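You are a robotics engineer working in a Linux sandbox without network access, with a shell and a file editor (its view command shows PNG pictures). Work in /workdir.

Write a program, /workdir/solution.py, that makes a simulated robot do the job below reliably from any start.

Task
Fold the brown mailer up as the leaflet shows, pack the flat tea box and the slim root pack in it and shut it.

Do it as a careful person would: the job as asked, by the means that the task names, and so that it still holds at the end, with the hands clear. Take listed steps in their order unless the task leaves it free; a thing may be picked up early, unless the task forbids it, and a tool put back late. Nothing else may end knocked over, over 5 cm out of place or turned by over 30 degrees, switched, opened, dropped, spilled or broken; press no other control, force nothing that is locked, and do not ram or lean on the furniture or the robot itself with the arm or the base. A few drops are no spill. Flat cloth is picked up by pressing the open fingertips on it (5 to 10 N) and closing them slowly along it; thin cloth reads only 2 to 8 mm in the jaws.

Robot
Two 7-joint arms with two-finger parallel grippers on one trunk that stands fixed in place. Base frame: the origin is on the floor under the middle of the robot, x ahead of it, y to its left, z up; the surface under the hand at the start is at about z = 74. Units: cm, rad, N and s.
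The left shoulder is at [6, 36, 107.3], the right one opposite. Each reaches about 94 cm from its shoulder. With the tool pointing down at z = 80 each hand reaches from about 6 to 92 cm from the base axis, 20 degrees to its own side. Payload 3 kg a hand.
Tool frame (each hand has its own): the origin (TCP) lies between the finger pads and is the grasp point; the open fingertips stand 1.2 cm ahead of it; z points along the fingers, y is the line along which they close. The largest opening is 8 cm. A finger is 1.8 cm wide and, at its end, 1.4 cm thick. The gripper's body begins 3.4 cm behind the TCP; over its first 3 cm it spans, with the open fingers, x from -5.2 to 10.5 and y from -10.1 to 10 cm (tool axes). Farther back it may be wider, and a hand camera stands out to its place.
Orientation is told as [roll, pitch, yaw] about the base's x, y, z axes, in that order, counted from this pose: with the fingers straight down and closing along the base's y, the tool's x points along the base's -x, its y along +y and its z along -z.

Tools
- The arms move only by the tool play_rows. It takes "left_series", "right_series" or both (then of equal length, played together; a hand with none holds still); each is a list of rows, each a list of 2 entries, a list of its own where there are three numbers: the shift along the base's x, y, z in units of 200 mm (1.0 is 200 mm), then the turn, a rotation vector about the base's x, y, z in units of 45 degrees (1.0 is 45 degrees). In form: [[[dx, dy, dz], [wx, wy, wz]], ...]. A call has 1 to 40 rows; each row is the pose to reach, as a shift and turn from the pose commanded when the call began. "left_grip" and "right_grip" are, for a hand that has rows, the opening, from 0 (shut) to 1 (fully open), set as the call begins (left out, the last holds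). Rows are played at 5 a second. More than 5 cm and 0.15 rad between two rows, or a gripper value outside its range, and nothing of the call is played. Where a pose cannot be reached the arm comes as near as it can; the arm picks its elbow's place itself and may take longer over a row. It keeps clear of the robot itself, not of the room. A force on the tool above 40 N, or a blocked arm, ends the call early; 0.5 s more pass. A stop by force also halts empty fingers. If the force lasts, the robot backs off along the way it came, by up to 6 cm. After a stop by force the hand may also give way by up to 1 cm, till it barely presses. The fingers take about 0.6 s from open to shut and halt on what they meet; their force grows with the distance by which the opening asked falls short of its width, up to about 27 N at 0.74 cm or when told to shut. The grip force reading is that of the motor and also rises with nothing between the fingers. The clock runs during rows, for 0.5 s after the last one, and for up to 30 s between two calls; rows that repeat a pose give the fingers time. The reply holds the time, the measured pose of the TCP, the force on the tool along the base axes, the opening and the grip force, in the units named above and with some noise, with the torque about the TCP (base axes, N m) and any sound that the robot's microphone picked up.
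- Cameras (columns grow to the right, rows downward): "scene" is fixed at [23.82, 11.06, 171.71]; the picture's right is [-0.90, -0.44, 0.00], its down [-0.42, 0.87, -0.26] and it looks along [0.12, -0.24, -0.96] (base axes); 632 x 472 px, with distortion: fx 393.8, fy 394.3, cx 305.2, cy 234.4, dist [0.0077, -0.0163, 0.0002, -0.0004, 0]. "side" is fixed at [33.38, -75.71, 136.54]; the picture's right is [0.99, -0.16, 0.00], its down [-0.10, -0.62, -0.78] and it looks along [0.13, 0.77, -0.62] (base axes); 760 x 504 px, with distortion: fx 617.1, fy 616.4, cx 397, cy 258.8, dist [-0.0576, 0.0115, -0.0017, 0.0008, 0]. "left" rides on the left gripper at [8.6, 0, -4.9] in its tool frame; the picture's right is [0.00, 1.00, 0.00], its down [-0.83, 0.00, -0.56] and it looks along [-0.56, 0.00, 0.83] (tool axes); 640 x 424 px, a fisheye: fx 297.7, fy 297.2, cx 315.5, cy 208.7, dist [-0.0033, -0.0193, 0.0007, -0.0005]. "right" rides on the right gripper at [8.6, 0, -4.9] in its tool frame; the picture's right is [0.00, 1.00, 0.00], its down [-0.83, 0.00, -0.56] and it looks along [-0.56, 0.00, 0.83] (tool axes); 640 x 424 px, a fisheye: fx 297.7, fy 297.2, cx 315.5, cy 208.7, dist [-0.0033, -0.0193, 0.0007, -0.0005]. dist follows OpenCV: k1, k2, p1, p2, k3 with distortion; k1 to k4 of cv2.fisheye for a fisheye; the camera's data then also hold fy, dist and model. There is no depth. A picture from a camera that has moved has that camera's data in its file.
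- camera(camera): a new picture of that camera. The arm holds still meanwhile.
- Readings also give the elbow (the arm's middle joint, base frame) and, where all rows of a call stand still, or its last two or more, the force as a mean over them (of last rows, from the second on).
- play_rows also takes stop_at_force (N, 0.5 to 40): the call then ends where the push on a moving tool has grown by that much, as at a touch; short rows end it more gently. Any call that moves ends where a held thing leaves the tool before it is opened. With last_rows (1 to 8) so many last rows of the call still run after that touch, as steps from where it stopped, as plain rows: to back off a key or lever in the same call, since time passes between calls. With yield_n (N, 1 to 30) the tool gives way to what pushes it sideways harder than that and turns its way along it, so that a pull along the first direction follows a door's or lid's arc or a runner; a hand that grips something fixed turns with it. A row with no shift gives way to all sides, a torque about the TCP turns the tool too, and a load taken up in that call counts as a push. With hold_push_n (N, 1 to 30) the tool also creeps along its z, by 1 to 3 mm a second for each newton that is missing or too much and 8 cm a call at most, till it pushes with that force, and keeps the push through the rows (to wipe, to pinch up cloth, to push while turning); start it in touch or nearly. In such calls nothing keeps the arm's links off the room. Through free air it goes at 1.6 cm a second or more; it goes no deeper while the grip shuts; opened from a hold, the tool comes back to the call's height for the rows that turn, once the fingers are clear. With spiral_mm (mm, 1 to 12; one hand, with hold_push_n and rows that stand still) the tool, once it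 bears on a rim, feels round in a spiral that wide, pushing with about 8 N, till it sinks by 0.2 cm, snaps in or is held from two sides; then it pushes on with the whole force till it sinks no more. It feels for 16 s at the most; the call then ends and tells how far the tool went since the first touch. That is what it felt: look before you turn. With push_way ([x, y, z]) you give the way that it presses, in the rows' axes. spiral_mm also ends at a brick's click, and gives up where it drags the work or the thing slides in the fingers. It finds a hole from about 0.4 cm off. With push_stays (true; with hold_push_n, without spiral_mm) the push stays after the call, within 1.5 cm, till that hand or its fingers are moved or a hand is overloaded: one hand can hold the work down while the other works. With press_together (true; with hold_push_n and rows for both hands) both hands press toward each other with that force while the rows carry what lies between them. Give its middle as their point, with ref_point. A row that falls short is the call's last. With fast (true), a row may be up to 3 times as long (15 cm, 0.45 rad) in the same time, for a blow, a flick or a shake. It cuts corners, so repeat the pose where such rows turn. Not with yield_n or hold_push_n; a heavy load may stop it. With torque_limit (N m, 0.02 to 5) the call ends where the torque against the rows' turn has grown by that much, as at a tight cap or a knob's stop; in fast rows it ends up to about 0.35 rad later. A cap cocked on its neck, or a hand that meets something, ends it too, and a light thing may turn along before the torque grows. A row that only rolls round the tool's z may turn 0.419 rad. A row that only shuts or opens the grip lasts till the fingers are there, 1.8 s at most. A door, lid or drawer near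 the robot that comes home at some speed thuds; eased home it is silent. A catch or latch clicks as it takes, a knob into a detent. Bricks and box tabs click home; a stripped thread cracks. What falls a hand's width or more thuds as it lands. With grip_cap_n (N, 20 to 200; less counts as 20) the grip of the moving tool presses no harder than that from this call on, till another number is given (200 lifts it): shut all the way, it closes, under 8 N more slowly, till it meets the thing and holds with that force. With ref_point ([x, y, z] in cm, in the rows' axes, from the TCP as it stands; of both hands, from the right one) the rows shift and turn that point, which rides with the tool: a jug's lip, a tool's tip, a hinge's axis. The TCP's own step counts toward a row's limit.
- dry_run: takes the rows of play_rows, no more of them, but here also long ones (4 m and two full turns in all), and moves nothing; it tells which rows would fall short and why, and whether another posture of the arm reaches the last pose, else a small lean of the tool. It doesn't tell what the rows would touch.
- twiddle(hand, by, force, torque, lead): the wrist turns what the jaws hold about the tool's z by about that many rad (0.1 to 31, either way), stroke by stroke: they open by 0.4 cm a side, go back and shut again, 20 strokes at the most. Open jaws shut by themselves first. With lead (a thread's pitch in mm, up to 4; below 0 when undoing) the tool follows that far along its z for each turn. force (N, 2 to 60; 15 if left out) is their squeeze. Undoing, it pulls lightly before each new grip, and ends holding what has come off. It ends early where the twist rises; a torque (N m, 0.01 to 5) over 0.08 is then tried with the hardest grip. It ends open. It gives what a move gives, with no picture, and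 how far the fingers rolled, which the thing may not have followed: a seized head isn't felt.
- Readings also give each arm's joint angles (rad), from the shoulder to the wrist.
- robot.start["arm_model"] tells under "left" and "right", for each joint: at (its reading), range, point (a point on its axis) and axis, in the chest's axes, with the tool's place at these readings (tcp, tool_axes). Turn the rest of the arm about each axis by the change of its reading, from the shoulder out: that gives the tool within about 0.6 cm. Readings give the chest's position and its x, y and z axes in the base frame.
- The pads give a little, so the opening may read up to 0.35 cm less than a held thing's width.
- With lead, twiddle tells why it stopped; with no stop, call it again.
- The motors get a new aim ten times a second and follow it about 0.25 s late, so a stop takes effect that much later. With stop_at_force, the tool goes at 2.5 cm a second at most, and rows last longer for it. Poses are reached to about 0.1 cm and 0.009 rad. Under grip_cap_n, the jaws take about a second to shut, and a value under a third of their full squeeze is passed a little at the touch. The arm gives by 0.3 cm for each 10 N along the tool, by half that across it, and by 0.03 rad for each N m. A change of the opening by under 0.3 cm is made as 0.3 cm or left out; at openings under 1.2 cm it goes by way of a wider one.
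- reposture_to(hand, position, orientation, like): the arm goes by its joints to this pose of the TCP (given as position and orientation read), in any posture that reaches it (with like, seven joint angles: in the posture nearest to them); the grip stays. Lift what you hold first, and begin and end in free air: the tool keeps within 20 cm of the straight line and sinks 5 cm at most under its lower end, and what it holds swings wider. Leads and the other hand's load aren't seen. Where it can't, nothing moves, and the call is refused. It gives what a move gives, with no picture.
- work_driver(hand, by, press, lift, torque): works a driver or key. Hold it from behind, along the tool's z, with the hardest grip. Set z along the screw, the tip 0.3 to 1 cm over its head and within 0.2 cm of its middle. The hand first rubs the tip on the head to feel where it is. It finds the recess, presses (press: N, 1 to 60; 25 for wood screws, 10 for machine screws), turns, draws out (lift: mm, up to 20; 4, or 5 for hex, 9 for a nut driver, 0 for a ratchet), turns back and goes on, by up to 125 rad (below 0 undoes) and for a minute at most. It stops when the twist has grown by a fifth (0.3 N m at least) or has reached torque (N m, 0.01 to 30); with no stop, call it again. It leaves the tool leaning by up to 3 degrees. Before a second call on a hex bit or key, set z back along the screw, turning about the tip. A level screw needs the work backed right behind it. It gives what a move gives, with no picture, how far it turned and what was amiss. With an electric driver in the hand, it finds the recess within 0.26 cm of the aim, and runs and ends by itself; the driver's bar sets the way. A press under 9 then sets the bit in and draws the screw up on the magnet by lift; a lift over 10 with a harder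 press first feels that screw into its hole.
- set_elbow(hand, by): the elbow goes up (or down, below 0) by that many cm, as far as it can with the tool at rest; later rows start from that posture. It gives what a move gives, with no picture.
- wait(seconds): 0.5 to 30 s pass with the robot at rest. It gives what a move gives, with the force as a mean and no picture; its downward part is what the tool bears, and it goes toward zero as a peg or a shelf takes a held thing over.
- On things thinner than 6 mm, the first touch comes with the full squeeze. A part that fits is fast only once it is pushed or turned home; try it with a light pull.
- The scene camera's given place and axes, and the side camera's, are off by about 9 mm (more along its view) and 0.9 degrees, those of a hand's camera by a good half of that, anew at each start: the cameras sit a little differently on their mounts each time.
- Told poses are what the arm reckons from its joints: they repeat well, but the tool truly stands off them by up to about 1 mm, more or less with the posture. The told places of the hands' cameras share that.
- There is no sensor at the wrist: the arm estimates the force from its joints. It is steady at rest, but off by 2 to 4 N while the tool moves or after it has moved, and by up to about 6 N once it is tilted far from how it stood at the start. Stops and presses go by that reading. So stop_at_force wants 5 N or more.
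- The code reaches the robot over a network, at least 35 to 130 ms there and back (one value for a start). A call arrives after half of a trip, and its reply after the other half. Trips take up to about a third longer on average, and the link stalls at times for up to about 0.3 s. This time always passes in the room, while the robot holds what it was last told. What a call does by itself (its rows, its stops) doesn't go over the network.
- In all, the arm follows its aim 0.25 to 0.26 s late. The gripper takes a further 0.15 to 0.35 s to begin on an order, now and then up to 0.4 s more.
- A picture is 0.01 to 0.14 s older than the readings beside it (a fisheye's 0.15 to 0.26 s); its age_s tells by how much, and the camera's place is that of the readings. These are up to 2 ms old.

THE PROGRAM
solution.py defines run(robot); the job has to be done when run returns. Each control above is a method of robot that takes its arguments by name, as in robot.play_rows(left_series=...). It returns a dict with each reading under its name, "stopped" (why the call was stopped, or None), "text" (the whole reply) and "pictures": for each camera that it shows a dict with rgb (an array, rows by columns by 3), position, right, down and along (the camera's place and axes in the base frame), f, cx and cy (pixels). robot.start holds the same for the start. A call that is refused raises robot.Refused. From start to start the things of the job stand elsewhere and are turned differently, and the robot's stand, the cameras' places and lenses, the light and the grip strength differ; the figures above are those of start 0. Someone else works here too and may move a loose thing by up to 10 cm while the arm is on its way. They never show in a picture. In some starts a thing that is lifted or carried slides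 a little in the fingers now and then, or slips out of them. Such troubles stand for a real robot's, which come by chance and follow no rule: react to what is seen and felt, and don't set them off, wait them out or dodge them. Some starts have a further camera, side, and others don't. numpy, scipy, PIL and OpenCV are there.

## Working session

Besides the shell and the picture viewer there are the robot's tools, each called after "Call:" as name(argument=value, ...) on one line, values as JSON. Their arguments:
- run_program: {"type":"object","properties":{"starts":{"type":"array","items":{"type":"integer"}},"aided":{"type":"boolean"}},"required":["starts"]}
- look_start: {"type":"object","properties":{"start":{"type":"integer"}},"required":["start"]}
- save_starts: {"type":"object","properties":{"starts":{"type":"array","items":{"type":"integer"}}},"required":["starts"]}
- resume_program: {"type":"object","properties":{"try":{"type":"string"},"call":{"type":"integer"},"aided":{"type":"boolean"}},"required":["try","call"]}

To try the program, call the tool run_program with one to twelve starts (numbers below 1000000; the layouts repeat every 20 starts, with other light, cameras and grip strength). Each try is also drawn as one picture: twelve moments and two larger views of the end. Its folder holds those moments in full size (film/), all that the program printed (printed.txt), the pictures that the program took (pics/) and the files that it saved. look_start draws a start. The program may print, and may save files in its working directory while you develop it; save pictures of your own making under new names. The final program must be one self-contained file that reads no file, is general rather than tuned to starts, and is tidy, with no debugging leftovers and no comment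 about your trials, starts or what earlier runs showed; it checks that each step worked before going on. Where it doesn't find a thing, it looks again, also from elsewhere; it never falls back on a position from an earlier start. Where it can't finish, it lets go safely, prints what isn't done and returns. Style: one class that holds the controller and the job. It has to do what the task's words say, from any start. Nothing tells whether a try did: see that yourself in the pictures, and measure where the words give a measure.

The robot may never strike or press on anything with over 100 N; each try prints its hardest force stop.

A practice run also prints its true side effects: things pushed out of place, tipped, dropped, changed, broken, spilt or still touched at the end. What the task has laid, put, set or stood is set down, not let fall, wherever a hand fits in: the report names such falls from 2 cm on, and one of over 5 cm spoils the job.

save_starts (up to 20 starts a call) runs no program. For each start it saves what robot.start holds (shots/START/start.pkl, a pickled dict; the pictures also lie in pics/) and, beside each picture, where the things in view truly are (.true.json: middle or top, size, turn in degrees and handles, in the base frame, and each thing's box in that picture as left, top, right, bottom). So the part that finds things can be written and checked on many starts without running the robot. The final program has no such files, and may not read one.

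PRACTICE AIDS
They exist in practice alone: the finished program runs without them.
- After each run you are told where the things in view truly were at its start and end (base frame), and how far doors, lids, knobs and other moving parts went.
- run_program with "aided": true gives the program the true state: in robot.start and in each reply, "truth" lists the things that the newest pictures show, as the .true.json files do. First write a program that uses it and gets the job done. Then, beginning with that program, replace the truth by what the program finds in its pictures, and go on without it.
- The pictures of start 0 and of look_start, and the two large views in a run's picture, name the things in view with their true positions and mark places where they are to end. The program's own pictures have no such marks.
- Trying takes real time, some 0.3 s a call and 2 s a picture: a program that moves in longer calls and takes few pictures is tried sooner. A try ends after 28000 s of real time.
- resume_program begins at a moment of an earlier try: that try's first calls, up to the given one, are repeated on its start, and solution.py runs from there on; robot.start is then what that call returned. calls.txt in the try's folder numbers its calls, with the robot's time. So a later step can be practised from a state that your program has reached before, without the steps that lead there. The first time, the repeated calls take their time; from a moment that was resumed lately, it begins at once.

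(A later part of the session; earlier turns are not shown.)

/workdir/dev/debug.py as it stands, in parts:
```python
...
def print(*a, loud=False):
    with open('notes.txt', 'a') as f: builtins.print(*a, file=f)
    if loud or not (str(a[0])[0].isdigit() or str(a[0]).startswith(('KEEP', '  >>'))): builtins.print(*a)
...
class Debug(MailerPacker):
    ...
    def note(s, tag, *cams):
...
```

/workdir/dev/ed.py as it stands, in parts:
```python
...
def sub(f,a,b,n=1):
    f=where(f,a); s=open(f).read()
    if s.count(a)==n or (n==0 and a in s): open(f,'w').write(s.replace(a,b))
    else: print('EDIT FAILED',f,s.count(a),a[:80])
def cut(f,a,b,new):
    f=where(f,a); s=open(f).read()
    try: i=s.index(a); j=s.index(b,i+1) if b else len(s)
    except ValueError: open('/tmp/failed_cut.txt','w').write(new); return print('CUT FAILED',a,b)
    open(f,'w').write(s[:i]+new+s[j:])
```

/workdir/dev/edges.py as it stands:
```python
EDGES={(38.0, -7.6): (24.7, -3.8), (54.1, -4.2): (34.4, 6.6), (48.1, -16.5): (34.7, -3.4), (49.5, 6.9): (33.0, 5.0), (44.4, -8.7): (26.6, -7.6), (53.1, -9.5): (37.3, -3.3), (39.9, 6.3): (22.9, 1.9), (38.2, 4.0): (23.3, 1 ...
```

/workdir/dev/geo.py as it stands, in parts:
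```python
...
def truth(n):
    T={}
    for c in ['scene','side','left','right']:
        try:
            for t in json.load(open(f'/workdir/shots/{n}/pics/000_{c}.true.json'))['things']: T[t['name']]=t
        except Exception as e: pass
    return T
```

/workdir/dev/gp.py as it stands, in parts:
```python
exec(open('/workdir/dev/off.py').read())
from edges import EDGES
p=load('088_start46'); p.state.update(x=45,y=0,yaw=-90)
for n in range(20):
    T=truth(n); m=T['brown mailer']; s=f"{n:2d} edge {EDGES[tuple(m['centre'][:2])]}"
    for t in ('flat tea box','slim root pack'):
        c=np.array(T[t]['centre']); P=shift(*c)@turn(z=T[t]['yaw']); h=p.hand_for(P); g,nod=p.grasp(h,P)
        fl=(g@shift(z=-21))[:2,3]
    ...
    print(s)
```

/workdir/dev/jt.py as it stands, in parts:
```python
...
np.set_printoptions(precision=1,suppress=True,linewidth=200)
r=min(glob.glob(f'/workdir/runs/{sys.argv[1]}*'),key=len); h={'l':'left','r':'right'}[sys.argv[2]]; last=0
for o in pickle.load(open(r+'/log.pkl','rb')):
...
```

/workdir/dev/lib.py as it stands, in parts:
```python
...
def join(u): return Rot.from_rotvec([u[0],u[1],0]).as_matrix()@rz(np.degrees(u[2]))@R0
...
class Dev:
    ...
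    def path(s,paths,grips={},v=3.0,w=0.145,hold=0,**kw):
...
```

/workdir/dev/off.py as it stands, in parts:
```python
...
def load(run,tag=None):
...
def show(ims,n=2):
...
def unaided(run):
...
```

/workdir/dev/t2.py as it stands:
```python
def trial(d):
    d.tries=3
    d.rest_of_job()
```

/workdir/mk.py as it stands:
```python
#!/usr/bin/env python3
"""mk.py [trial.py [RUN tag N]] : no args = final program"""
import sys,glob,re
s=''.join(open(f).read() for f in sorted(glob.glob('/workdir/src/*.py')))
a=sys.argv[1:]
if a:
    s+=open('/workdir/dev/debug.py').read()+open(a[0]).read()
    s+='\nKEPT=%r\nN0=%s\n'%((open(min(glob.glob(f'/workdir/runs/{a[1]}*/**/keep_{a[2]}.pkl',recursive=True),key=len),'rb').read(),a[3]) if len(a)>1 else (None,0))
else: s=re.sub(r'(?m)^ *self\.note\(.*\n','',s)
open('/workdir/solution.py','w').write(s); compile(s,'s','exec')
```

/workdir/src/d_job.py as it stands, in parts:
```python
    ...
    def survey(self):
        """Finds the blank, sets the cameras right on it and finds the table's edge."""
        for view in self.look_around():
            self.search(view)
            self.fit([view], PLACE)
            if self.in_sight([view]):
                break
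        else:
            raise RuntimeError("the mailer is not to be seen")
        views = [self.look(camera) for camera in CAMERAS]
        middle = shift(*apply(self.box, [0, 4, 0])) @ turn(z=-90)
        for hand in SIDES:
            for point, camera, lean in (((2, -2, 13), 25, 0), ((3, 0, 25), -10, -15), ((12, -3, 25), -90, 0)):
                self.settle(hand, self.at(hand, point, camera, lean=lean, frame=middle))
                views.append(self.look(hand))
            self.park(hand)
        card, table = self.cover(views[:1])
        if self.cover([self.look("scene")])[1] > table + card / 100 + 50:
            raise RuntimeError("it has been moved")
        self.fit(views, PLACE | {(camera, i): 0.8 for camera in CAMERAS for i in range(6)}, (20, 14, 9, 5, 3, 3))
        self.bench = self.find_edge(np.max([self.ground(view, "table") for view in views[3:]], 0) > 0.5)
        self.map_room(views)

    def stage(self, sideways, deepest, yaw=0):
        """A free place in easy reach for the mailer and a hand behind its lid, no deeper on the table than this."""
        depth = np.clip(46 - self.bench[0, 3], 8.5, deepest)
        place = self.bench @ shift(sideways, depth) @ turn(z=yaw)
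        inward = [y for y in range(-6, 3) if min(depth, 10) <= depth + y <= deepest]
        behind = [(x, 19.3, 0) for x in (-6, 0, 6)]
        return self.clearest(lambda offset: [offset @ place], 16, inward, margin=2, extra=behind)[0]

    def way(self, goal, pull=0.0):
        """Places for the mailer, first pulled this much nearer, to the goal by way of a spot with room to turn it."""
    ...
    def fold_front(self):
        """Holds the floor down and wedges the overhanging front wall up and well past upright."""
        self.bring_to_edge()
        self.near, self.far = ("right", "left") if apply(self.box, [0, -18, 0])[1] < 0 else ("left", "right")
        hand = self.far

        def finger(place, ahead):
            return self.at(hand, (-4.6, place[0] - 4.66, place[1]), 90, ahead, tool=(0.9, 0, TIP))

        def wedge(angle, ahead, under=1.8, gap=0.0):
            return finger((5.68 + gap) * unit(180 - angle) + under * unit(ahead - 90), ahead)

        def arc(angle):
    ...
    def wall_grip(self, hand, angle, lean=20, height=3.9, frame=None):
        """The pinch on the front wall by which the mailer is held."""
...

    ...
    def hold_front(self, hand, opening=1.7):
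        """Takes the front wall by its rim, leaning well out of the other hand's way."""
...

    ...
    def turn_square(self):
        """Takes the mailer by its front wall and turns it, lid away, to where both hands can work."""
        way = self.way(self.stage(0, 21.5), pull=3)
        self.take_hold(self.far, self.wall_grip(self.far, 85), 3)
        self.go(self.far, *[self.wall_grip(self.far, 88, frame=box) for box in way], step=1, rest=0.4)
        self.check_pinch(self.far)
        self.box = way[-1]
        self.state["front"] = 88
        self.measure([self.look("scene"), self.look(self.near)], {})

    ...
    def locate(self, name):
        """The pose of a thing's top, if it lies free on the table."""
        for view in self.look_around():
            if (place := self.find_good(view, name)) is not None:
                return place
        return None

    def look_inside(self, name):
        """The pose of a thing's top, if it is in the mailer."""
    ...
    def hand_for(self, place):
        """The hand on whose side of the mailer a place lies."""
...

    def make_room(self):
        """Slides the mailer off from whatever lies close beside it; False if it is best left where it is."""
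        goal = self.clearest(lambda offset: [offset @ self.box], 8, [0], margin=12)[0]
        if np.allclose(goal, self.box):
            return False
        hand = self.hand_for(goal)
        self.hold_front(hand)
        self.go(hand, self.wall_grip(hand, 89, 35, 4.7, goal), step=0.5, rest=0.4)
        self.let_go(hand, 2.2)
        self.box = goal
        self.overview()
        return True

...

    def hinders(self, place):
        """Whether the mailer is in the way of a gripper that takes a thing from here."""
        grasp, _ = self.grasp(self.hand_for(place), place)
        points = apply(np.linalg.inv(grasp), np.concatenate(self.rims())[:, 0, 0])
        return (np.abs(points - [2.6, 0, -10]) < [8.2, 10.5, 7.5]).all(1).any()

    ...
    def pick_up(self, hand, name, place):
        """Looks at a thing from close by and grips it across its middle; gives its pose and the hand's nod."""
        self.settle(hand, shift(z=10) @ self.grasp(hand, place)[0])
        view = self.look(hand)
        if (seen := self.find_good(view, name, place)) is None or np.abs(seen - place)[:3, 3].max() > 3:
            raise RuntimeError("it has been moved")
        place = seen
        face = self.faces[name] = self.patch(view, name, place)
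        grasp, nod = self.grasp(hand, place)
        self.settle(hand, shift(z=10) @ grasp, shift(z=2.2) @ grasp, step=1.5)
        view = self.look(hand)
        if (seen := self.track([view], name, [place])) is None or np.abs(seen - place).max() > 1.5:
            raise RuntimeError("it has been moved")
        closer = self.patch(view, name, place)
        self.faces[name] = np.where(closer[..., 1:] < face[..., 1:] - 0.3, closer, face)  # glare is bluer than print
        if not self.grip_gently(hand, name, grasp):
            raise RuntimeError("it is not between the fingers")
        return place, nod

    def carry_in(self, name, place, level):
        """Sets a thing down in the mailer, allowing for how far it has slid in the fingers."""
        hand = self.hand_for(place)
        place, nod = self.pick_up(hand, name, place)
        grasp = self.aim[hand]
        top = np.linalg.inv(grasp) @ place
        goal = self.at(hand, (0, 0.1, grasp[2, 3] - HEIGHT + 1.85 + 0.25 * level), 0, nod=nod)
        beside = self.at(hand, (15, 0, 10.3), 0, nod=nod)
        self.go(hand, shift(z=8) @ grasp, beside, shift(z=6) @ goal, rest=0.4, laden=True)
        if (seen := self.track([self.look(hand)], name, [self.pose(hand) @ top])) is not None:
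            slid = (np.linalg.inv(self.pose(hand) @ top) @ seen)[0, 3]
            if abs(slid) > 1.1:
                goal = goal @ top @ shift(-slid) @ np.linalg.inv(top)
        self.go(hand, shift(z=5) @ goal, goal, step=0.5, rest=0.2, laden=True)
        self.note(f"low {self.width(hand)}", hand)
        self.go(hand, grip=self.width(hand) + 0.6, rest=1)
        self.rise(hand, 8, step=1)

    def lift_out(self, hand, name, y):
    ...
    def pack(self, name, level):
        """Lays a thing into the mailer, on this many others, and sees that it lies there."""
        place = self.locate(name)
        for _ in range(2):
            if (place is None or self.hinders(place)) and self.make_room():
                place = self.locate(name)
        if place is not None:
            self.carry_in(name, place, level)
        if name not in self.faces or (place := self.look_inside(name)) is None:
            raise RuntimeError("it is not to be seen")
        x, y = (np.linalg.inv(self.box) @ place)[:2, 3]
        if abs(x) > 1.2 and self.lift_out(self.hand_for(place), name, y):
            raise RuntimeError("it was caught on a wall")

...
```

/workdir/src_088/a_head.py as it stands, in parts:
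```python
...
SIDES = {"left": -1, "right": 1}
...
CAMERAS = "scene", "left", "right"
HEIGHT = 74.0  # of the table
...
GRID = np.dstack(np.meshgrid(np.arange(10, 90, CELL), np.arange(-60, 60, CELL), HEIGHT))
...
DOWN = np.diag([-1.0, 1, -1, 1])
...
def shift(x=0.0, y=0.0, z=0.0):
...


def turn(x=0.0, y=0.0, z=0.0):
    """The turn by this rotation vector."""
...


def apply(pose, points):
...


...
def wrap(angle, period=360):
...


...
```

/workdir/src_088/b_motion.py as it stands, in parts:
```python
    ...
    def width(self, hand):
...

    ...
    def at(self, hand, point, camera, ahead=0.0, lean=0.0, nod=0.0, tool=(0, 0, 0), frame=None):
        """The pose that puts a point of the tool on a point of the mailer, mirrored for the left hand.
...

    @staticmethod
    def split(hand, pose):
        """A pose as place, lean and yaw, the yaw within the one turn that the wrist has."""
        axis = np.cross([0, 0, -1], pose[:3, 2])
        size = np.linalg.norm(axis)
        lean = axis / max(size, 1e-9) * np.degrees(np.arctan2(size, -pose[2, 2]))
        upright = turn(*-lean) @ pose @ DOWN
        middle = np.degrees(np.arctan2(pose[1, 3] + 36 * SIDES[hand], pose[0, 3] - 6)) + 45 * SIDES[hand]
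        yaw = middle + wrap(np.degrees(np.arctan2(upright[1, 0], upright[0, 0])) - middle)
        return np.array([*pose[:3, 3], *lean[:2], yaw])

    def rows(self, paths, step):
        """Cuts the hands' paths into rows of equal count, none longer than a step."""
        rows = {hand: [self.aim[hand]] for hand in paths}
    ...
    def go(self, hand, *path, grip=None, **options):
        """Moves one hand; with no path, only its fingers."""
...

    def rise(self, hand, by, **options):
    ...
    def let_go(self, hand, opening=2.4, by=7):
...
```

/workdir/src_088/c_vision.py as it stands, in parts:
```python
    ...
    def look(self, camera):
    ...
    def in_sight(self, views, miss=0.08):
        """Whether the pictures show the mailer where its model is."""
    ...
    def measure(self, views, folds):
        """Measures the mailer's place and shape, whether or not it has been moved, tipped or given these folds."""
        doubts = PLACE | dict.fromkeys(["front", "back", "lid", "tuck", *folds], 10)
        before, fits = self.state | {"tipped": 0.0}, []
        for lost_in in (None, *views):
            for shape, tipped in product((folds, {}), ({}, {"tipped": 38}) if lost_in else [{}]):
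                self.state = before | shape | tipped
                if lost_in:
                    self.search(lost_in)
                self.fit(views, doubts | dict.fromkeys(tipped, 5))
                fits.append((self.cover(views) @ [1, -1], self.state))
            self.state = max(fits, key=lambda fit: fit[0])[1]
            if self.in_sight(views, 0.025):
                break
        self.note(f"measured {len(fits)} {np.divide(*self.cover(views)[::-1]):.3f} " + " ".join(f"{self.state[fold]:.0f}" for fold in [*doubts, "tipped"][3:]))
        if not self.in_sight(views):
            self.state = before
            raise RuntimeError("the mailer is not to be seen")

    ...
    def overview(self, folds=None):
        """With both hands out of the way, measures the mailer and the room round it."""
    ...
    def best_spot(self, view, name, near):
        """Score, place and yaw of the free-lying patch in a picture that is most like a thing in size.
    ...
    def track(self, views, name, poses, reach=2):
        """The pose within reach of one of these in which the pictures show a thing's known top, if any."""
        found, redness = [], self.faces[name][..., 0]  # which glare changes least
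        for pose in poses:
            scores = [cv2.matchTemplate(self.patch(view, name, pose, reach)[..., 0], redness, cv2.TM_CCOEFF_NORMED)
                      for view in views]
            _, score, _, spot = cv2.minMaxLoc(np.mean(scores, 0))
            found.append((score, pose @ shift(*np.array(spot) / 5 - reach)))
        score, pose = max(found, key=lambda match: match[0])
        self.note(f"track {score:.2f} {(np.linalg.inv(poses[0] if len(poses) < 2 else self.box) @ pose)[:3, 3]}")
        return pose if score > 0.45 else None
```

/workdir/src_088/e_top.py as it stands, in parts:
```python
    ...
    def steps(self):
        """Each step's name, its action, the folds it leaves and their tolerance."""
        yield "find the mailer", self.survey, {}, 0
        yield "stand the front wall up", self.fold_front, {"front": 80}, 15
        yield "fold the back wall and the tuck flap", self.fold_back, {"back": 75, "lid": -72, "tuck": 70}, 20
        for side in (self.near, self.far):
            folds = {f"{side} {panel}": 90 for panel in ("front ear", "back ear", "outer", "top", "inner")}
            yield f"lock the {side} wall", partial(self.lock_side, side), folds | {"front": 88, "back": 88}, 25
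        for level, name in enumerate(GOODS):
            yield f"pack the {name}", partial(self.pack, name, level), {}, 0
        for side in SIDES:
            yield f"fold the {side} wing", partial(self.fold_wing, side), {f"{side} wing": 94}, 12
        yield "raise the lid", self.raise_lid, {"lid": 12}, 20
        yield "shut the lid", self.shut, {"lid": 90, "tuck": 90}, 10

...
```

```bash
cd /workdir && cat > dev/o7.py <<'E'
exec(open('/workdir/dev/off.py').read())
from multiprocessing import Pool
cv2.setNumThreads(1)
def one(r):
    run=os.path.basename(r); p=unaided(run); T=truth(int(run[9:])%20); out=run
    for k,t in (('tea box','flat tea box'),('root pack','slim root pack')):
        S=[p.best_spot(v,k,None) for v in p.v0]; e=[np.hypot(s[1]-T[t]['centre'][0],s[2]-T[t]['centre'][1]) for s in S]
        out+=f" | {k} good "+' '.join(f'{s[0]:.2f}' for s,d in zip(S[:3],e) if d<2)+' bad '+' '.join(f'{s[0]:.2f}({d:.0f})' for s,d in zip(S,e) if d>=2 and s[0]>.5)
    return out
print('\n'.join(Pool(2).map(one,sorted(glob.glob('/workdir/runs/08[678]*')))))
E
python3 dev/o7.py
```

```text
086_start26 | tea box good 0.86 0.96 bad 0.66(56) 0.67(55) | root pack good 0.89 0.80 bad 
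086_start29 | tea box good 0.96 0.75 0.97 bad 0.64(52) 0.60(51) | root pack good 0.79 0.72 0.66 bad 
086_start30 | tea box good 0.79 0.93 bad 0.67(59) 0.53(76) 0.61(59) | root pack good 0.82 0.81 bad 
086_start31 | tea box good 0.89 0.98 bad 0.61(52) 0.57(51) | root pack good 0.85 0.71 0.64 bad 
086_start33 | tea box good 0.89 0.93 bad 0.70(56) 0.69(58) 0.78(58) 0.71(58) | root pack good 0.84 0.87 bad 
086_start37 | tea box good 0.83 0.87 bad 0.67(55) 0.59(56) | root pack good 0.81 0.80 bad 0.80(56)
087_start23 | tea box good 0.89 0.69 0.96 bad 0.77(50) | root pack good 0.82 0.80 bad 
087_start27 | tea box good 0.93 0.98 bad 0.66(59) 0.51(54) 0.63(59) | root pack good 0.86 0.81 bad 0.57(5)
087_start32 | tea box good 0.88 0.97 bad 0.61(52) 0.63(50) | root pack good 0.81 0.64 0.67 bad 
087_start34 | tea box good 0.92 0.96 bad 0.67(59) 0.63(59) 0.61(59) | root pack good 0.81 0.79 0.68 bad 
087_start35 | tea box good 0.85 0.96 bad 0.67(60) 0.74(60) 0.66(60) | root pack good 0.83 0.80 bad 
087_start36 | tea box good 0.92 0.95 bad 0.65(60) 0.64(58) 0.64(57) | root pack good 0.83 0.80 0.57 bad 
087_start38 | tea box good 0.88 0.98 bad 0.68(55) 0.65(54) | root pack good 0.84 0.81 bad 
087_start39 | tea box good 0.97 0.98 bad 0.68(29) 0.68(56) 0.67(57) | root pack good 0.82 0.78 0.53 bad 
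088_start40 | tea box good 0.91 0.98 bad 0.64(55) 0.55(30) 0.65(55) | root pack good 0.86 0.76 bad 0.54(54) 0.56(55)
088_start43 | tea box good 0.85 0.67 0.95 bad 0.75(50) 0.65(50) | root pack good 0.81 0.81 bad 
088_start44 | tea box good 0.77 0.97 bad 0.65(51) 0.53(52) 0.61(51) | root pack good 0.83 0.74 0.62 bad 
088_start46 | tea box good 0.88 0.97 bad 0.67(56) 0.65(55) 0.54(56) | root pack good 0.83 0.80 bad 
088_start47 | tea box good 0.86 0.97 bad 0.66(59) 0.65(58) | root pack good 0.87 0.81 bad 0.51(5)
088_start49 | tea box good 0.93 0.75 0.95 bad 0.52(52) 0.58(52) | root pack good 0.77 0.72 0.59 bad 0.80(52)
088_start52 | tea box good 0.84 0.98 bad 0.63(52) 0.60(50) | root pack good 0.85 0.67 0.72 bad 
088_start53 | tea box good 0.91 0.85 0.92 bad 0.65(57) 0.74(57) 0.67(58) | root pack good 0.80 0.81 bad 
088_start54 | tea box good 0.94 0.95 bad 0.65(59) 0.59(23) 0.61(59) 0.59(59) | root pack good 0.86 0.75 0.64 bad 0.56(58)
088_start55 | tea box good 0.89 0.98 bad 0.67(60) 0.78(60) 0.68(60) | root pack good 0.84 0.81 bad 
```

```bash
cd /workdir && cat dev/ed.py; cat > /tmp/e.py <<'E'
exec(open('/workdir/dev/ed.py').read())
sub(C,"""            if self.in_sight(views, 0.025):
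                break""","""            if not lost_in and self.in_sight(views, 0.025):
                break""")
sub(C,"score > 0.45","score > 0.55")
sub(D,"def stage(self, sideways, deepest, yaw=0):","def stage(self, sideways=0, deepest=21.5, yaw=0, leeway=16):")
sub(D,"[offset @ place], 16, inward","[offset @ place], leeway, inward")
sub(D,"self.way(self.stage(0, 21.5), pull=3)","self.way(self.stage(leeway=12), pull=3)")
cut(D,"    def make_room(self):","    def hinders(",'''    def shove_to(self, goal):
        """Slides the erected mailer to a new place by its front wall."""
        hand = self.hand_for(goal)
        self.hold_front(hand)
        self.go(hand, self.wall_grip(hand, 89, 35, 4.7, goal), step=0.5, rest=0.4)
        self.let_go(hand, 2.2)
        self.box = goal
        self.overview()

    def make_room(self, place):
        """Slides the mailer well off from a place on the table."""
        self.room = np.minimum(self.room, np.linalg.norm(GRID - place[:3, 3], axis=2) - 15).astype(np.float32)
        self.shove_to(self.stage())

    def centre(self):
        """Brings the mailer back to where both hands reach it well, if it has strayed from there."""
        goal = self.stage(leeway=10)
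        change = np.linalg.inv(self.box) @ goal
        if (np.abs(change[:2, 3]) > [6, 3]).any() or change[0, 0] < 0.97:
            self.shove_to(goal)

    def grasp(self, hand, place):
        """The grasp across a thing, and its nod: close to the shoulder the hand has to lean away from it."""
        yaw = np.degrees(np.arctan2(place[1, 0], place[0, 0]))
        level = shift(*place[:2, 3], HEIGHT + 2.05) @ turn(z=85 * SIDES[hand] + wrap(yaw - 85 * SIDES[hand], 180))
        grasps = []
        for roll, nod in product((-7, -4, 0, 4, 7), range(-21, 22, 3)):
            pose = shift(z=abs(nod) / 80) @ level @ turn(roll, -nod) @ DOWN
            cramped = max(0, 32.5 - np.linalg.norm(apply(pose, [0, 0, -21])[:2] - [6, -36 * SIDES[hand]]))
            grasps.append((20 * cramped + 2 * abs(roll) + abs(nod), pose, nod))
        return min(grasps, key=lambda grasp: grasp[0])[1:]

''')
sub(D,"""        grasp = self.aim[hand]
        top =""","""        views = [self.look(camera) for camera in CAMERAS]
        if not self.in_sight(views, 0.025):
            self.measure(views, {})
        grasp = self.aim[hand]
        top =""")
sub(D,"""        self.go(hand, grip=self.width(hand) + 0.6, rest=1)
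        self.rise(hand, 8, step=1)
""",'''        self.release_inside(hand)

    def release_inside(self, hand):
        """Lets go of a thing and narrows the fingers above it, so that they don't stick between the walls."""
        self.go(hand, grip=self.width(hand) + 0.6, rest=1)
        self.rise(hand, 1.4, step=0.5)
        self.go(hand, grip=3.2, rest=1)
        self.note(f"narrow {self.width(hand)}", hand)
        self.go(hand, grip=self.width(hand) + 0.6, rest=0.6)
        self.rise(hand, 7, step=1)
''')
cut(D,"""        place = self.locate(name)
        for _""","        x, y = (np.linalg.inv(self.box) @ place)",'''        if (place := self.locate(name)) is not None:
            if self.hinders(place):
                self.make_room(place)
            self.carry_in(name, place, level)
        if name not in self.faces or (place := self.look_inside(name)) is None:
            self.make_room(self.box @ shift(y=9))  # the open lid may hide it
            raise RuntimeError("it is not to be seen")
''')
sub(D,'''well past upright."""
        hand = self.near
''','''well past upright."""
        self.near, self.far = sorted(SIDES, key=lambda side: SIDES[side] * self.state["y"])
        hand = self.near
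''')
sub(F,"""        for side in SIDES:
            yield f"fold the""","""        yield "bring the mailer within reach", self.centre, {}, 0
        for side in SIDES:
            yield f"fold the""")
E
python3 /tmp/e.py && python3 dev/gp.py | awk '$0 ~ /nod +-?[1-9]/' && ./mk.py dev/t2.py && python3 dev/post.py | grep -v -E "hull|/2 |/2$"; python3 -c "
import pickle; N,E,Q,M=pickle.load(open('/tmp/post.pkl','rb'))
for n,m in zip(N,M): print(n,m[3],m[5:8],end='; ')"
```

```text
import os; os.chdir('/workdir')
A,B,C,D,F=['src/'+f for f in ('a_head.py','b_motion.py','c_vision.py','d_job.py','e_top.py')]
def where(f,a): return next((g for g in (f,A,B,C,D,F) if a in open(g).read()),f)
def sub(f,a,b,n=1):
    f=where(f,a); s=open(f).read()
    if s.count(a)==n or (n==0 and a in s): open(f,'w').write(s.replace(a,b))
    else: print('EDIT FAILED',f,s.count(a),a[:80])
def cut(f,a,b,new):
    f=where(f,a); s=open(f).read()
    try: i=s.index(a); j=s.index(b,i+1) if b else len(s)
    except ValueError: open('/tmp/failed_cut.txt','w').write(new); return print('CUT FAILED',a,b)
    open(f,'w').write(s[:i]+new+s[j:])
 6 edge (22.9, 1.9) |   42  -23 own 38 other 69 nod   0 fl 38 |   31   31 own 25 other 72 nod  21 fl 31
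 9 edge (23.5, -7.0) |   33  -26 own 29 other 67 nod -12 fl 33 |   34   26 own 30 other 69 nod  -9 fl 33
14 edge (23.3, -1.1) |   35  -33 own 29 other 75 nod  12 fl 33 |   41   25 own 37 other 71 nod   0 fl 37
15 edge (24.6, 0.8) |   34  -21 own 31 other 63 nod  -3 fl 33 |   36   38 own 30 other 80 nod  -3 fl 32
17 edge (25.1, 3.6) |   35  -24 own 31 other 67 nod   6 fl 33 |   45   30 own 40 other 77 nod   0 fl 40
18 edge (22.9, -1.1) |   43  -26 own 39 other 72 nod   0 fl 39 |   32   27 own 28 other 69 nod  18 fl 32
time 863.3 calls 317
raise_lid:1121 r leaf x3 0:0.87/48 14:1.30/48 4:1.89/46
raise_lid:1122 r leaf x3 0:1.57/48 14:1.98/48 4:2.58/46
raise_lid:1121 l leaf x6 18:0.28/48 15:0.74/46 7:0.90/46
raise_lid:1122 l leaf x6 18:0.98/48 15:1.43/46 7:1.60/46
0 (46, -2) [(46, -2), (46, -2), (46, -2)]; 1 (46, 0) [(46, 0), (46, 0), (46, 0)]; 2 (46, -11) [(46, -11), (46, -11), (46, -1)]; 3 (42, 11) [(42, 11), (42, 11), (47, 3)]; 4 (45, -8) [(45, -8), (45, -8), (45, -8)]; 5 (46, -2) [(46, -2), (46, -2), (46, -2)]; 6 (43, 2) [(43, 2), (43, 2), (43, 2)]; 7 (43, 4) [(43, 4), (43, 4), (43, 4)]; 8 (46, 1) [(46, 1), (46, 1), (46, 1)]; 9 (44, 2) [(44, 2), (44, 2), (44, 2)]; 10 (48, 7) [(48, 7), (48, 7), (46, 0)]; 11 (45, -9) [(45, -9), (45, -9), (46, 0)]; 12 (46, 2) [(46, 2), (46, -12), (46, -1)]; 13 (48, 1) [(48, 1), (48, 1), (48, 1)]; 14 (45, -11) [(45, -11), (45, -11), (45, -11)]; 15 (45, 8) [(45, 8), (45, 8), (45, 8)]; 16 (46, -2) [(46, -2), (46, -2), (46, -2)]; 17 (46, 1) [(46, 1), (46, 1), (46, 1)]; 18 (44, 1) [(44, 1), (44, 1), (44, 1)]; 19 (47, -4) [(47, -4), (47, -4), (47, -4)]; 
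```

```bash
cd /workdir && cat > /tmp/e.py <<'E'
exec(open('/workdir/dev/ed.py').read())
cut(D,"    def grasp(self, hand, place):","    def hinders(",'''    @staticmethod
    def grasp(hand, place):
        """The grasp across a thing; close to the shoulder the hand has to lean away from it."""
        yaw = np.degrees(np.arctan2(place[1, 0], place[0, 0]))
        level = shift(*place[:2, 3], HEIGHT + 2.05) @ turn(z=85 * SIDES[hand] + wrap(yaw - 85 * SIDES[hand], 180))
        grasps = []
        for roll, nod in product((-7, -4, 0, 4, 7), range(-18, 19, 3)):
            pose = shift(z=abs(nod) / 80) @ level @ turn(roll, nod) @ DOWN
            cramped = max(0, 31.5 - np.linalg.norm(apply(pose, [0, 0, -21])[:2] - [6, -36 * SIDES[hand]]))
            grasps.append((30 * cramped + 2 * abs(roll) + abs(nod), pose))
        return min(grasps, key=lambda grasp: grasp[0])[1]

''')
sub(D,"grasp, _ = self.grasp(","grasp = self.grasp(")
sub(D,"; gives its pose and the hand's nod.","; gives its pose.")
sub(D,"self.grasp(hand, place)[0])","self.grasp(hand, place))")
sub(D,"grasp, nod = self.grasp(","grasp = self.grasp(")
sub(D,"return place, nod","return place")
sub(D,"place, nod = self.pick_up","place = self.pick_up")
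sub(D,"""(0, 0.1, grasp[2, 3] - HEIGHT + 1.85 + 0.25 * level), 0, nod=nod)
        beside = self.at(hand, (15, 0, 10.3), 0, nod=nod)
        self.go(hand, shift(z=8) @ grasp, beside, shift(z=6) @ goal,""","""(0, 0.1, grasp[2, 3] - HEIGHT + 1.85 + 0.25 * level), 0)
        beside = self.at(hand, (15, 0, 11.5), 0)
        self.go(hand, shift(z=8) @ grasp, beside, shift(z=7.5) @ goal,""")
sub(D,"self.go(hand, shift(z=5) @ goal, goal, step=0.5","self.go(hand, shift(z=6.5) @ goal, goal, step=0.5")
E
python3 /tmp/e.py && sed -i 's/g,nod=p.grasp(h,P)/g=p.grasp(h,P); nod=-np.degrees(np.arcsin(g[2,0]))/' dev/gp.py && python3 dev/gp.py | awk '$0 ~ /nod +-?[1-9]/' && ./mk.py dev/t2.py && python3 dev/post.py | grep -E "pick_up|grip_g|carry_in|shove|release_in|hold_front"; cat > dev/lf7.py <<'E'
"""shift of everything around between first and last scene picture"""
exec(open('/workdir/dev/off.py').read())
ims=[]
for r in sorted(glob.glob(f'/workdir/runs/{sys.argv[1]}*')):
    F=sorted(glob.glob(r+'/pics/*_scene.png')); a,b=(np.float32(Image.open(f).convert('RGB')) for f in (F[1],F[-1]))
    im=np.dstack([a.mean(2),b.mean(2),b.mean(2)]); im=cv2.resize(im,(420,314),interpolation=cv2.INTER_AREA); cv2.putText(im,r[-2:],(5,20),0,.7,(255,255,0),2); ims.append(im)
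show(ims,4)
E
python3 dev/lf7.py 088
```

```text
 6 edge (22.9, 1.9) |   42  -23 own 38 other 69 nod  -0 fl 38 |   31   31 own 25 other 72 nod  18 fl 30
 9 edge (23.5, -7.0) |   33  -26 own 29 other 67 nod  -9 fl 32 |   34   26 own 30 other 69 nod  -6 fl 32
14 edge (23.3, -1.1) |   35  -33 own 29 other 75 nod   9 fl 32 |   41   25 own 37 other 71 nod  -0 fl 37
18 edge (22.9, -1.1) |   43  -26 own 39 other 72 nod  -0 fl 39 |   32   27 own 28 other 69 nod  12 fl 32
```

View /workdir/v/m.png

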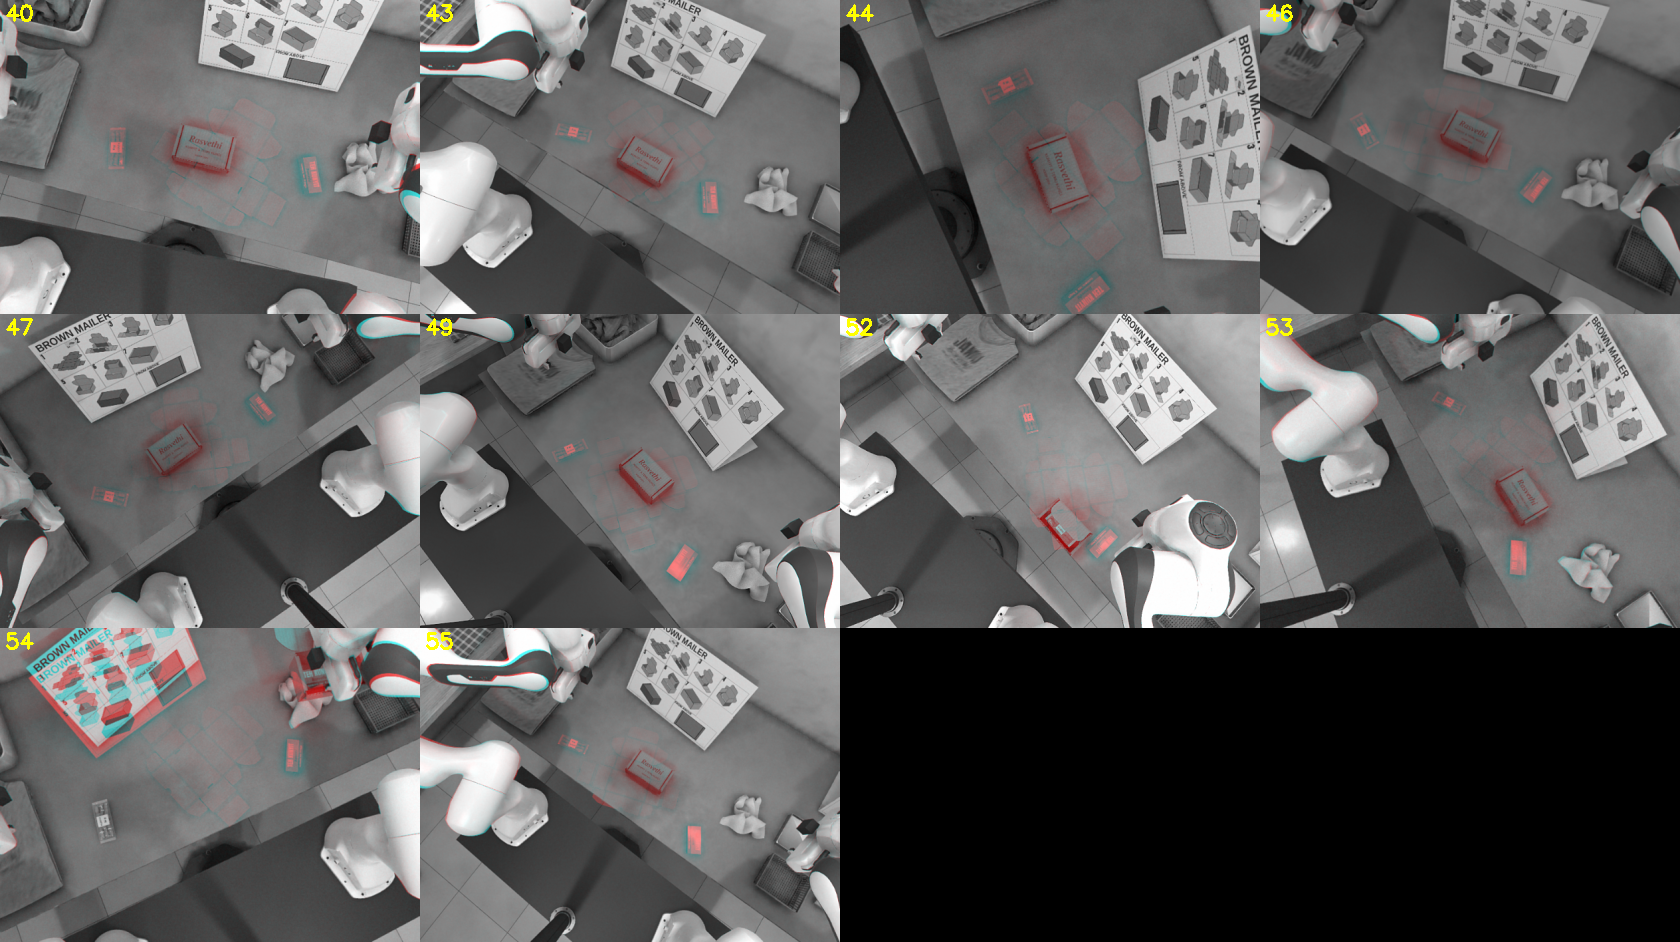

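```bash
cd /workdir && python3 - <<'E'
exec(open('/workdir/dev/off.py').read())
p=unaided('088_start54'); a=np.float32(p.c(5)['rgb']).mean(2)[20:150,80:250]
for n in (41,93,146,191,218,257): print(n,np.round(cv2.phaseCorrelate(a,np.float32(p.c(n)['rgb']).mean(2)[20:150,80:250])[0],1),end='; ')
E
./mk.py dev/t2.py
```

```text
41 [0.  0.5]; 93 [-0.   0.5]; 146 [-0.   0.5]; 191 [0.  0.5]; 218 [0.  0.5]; 257 [ -3.3 -12.4]; 
```

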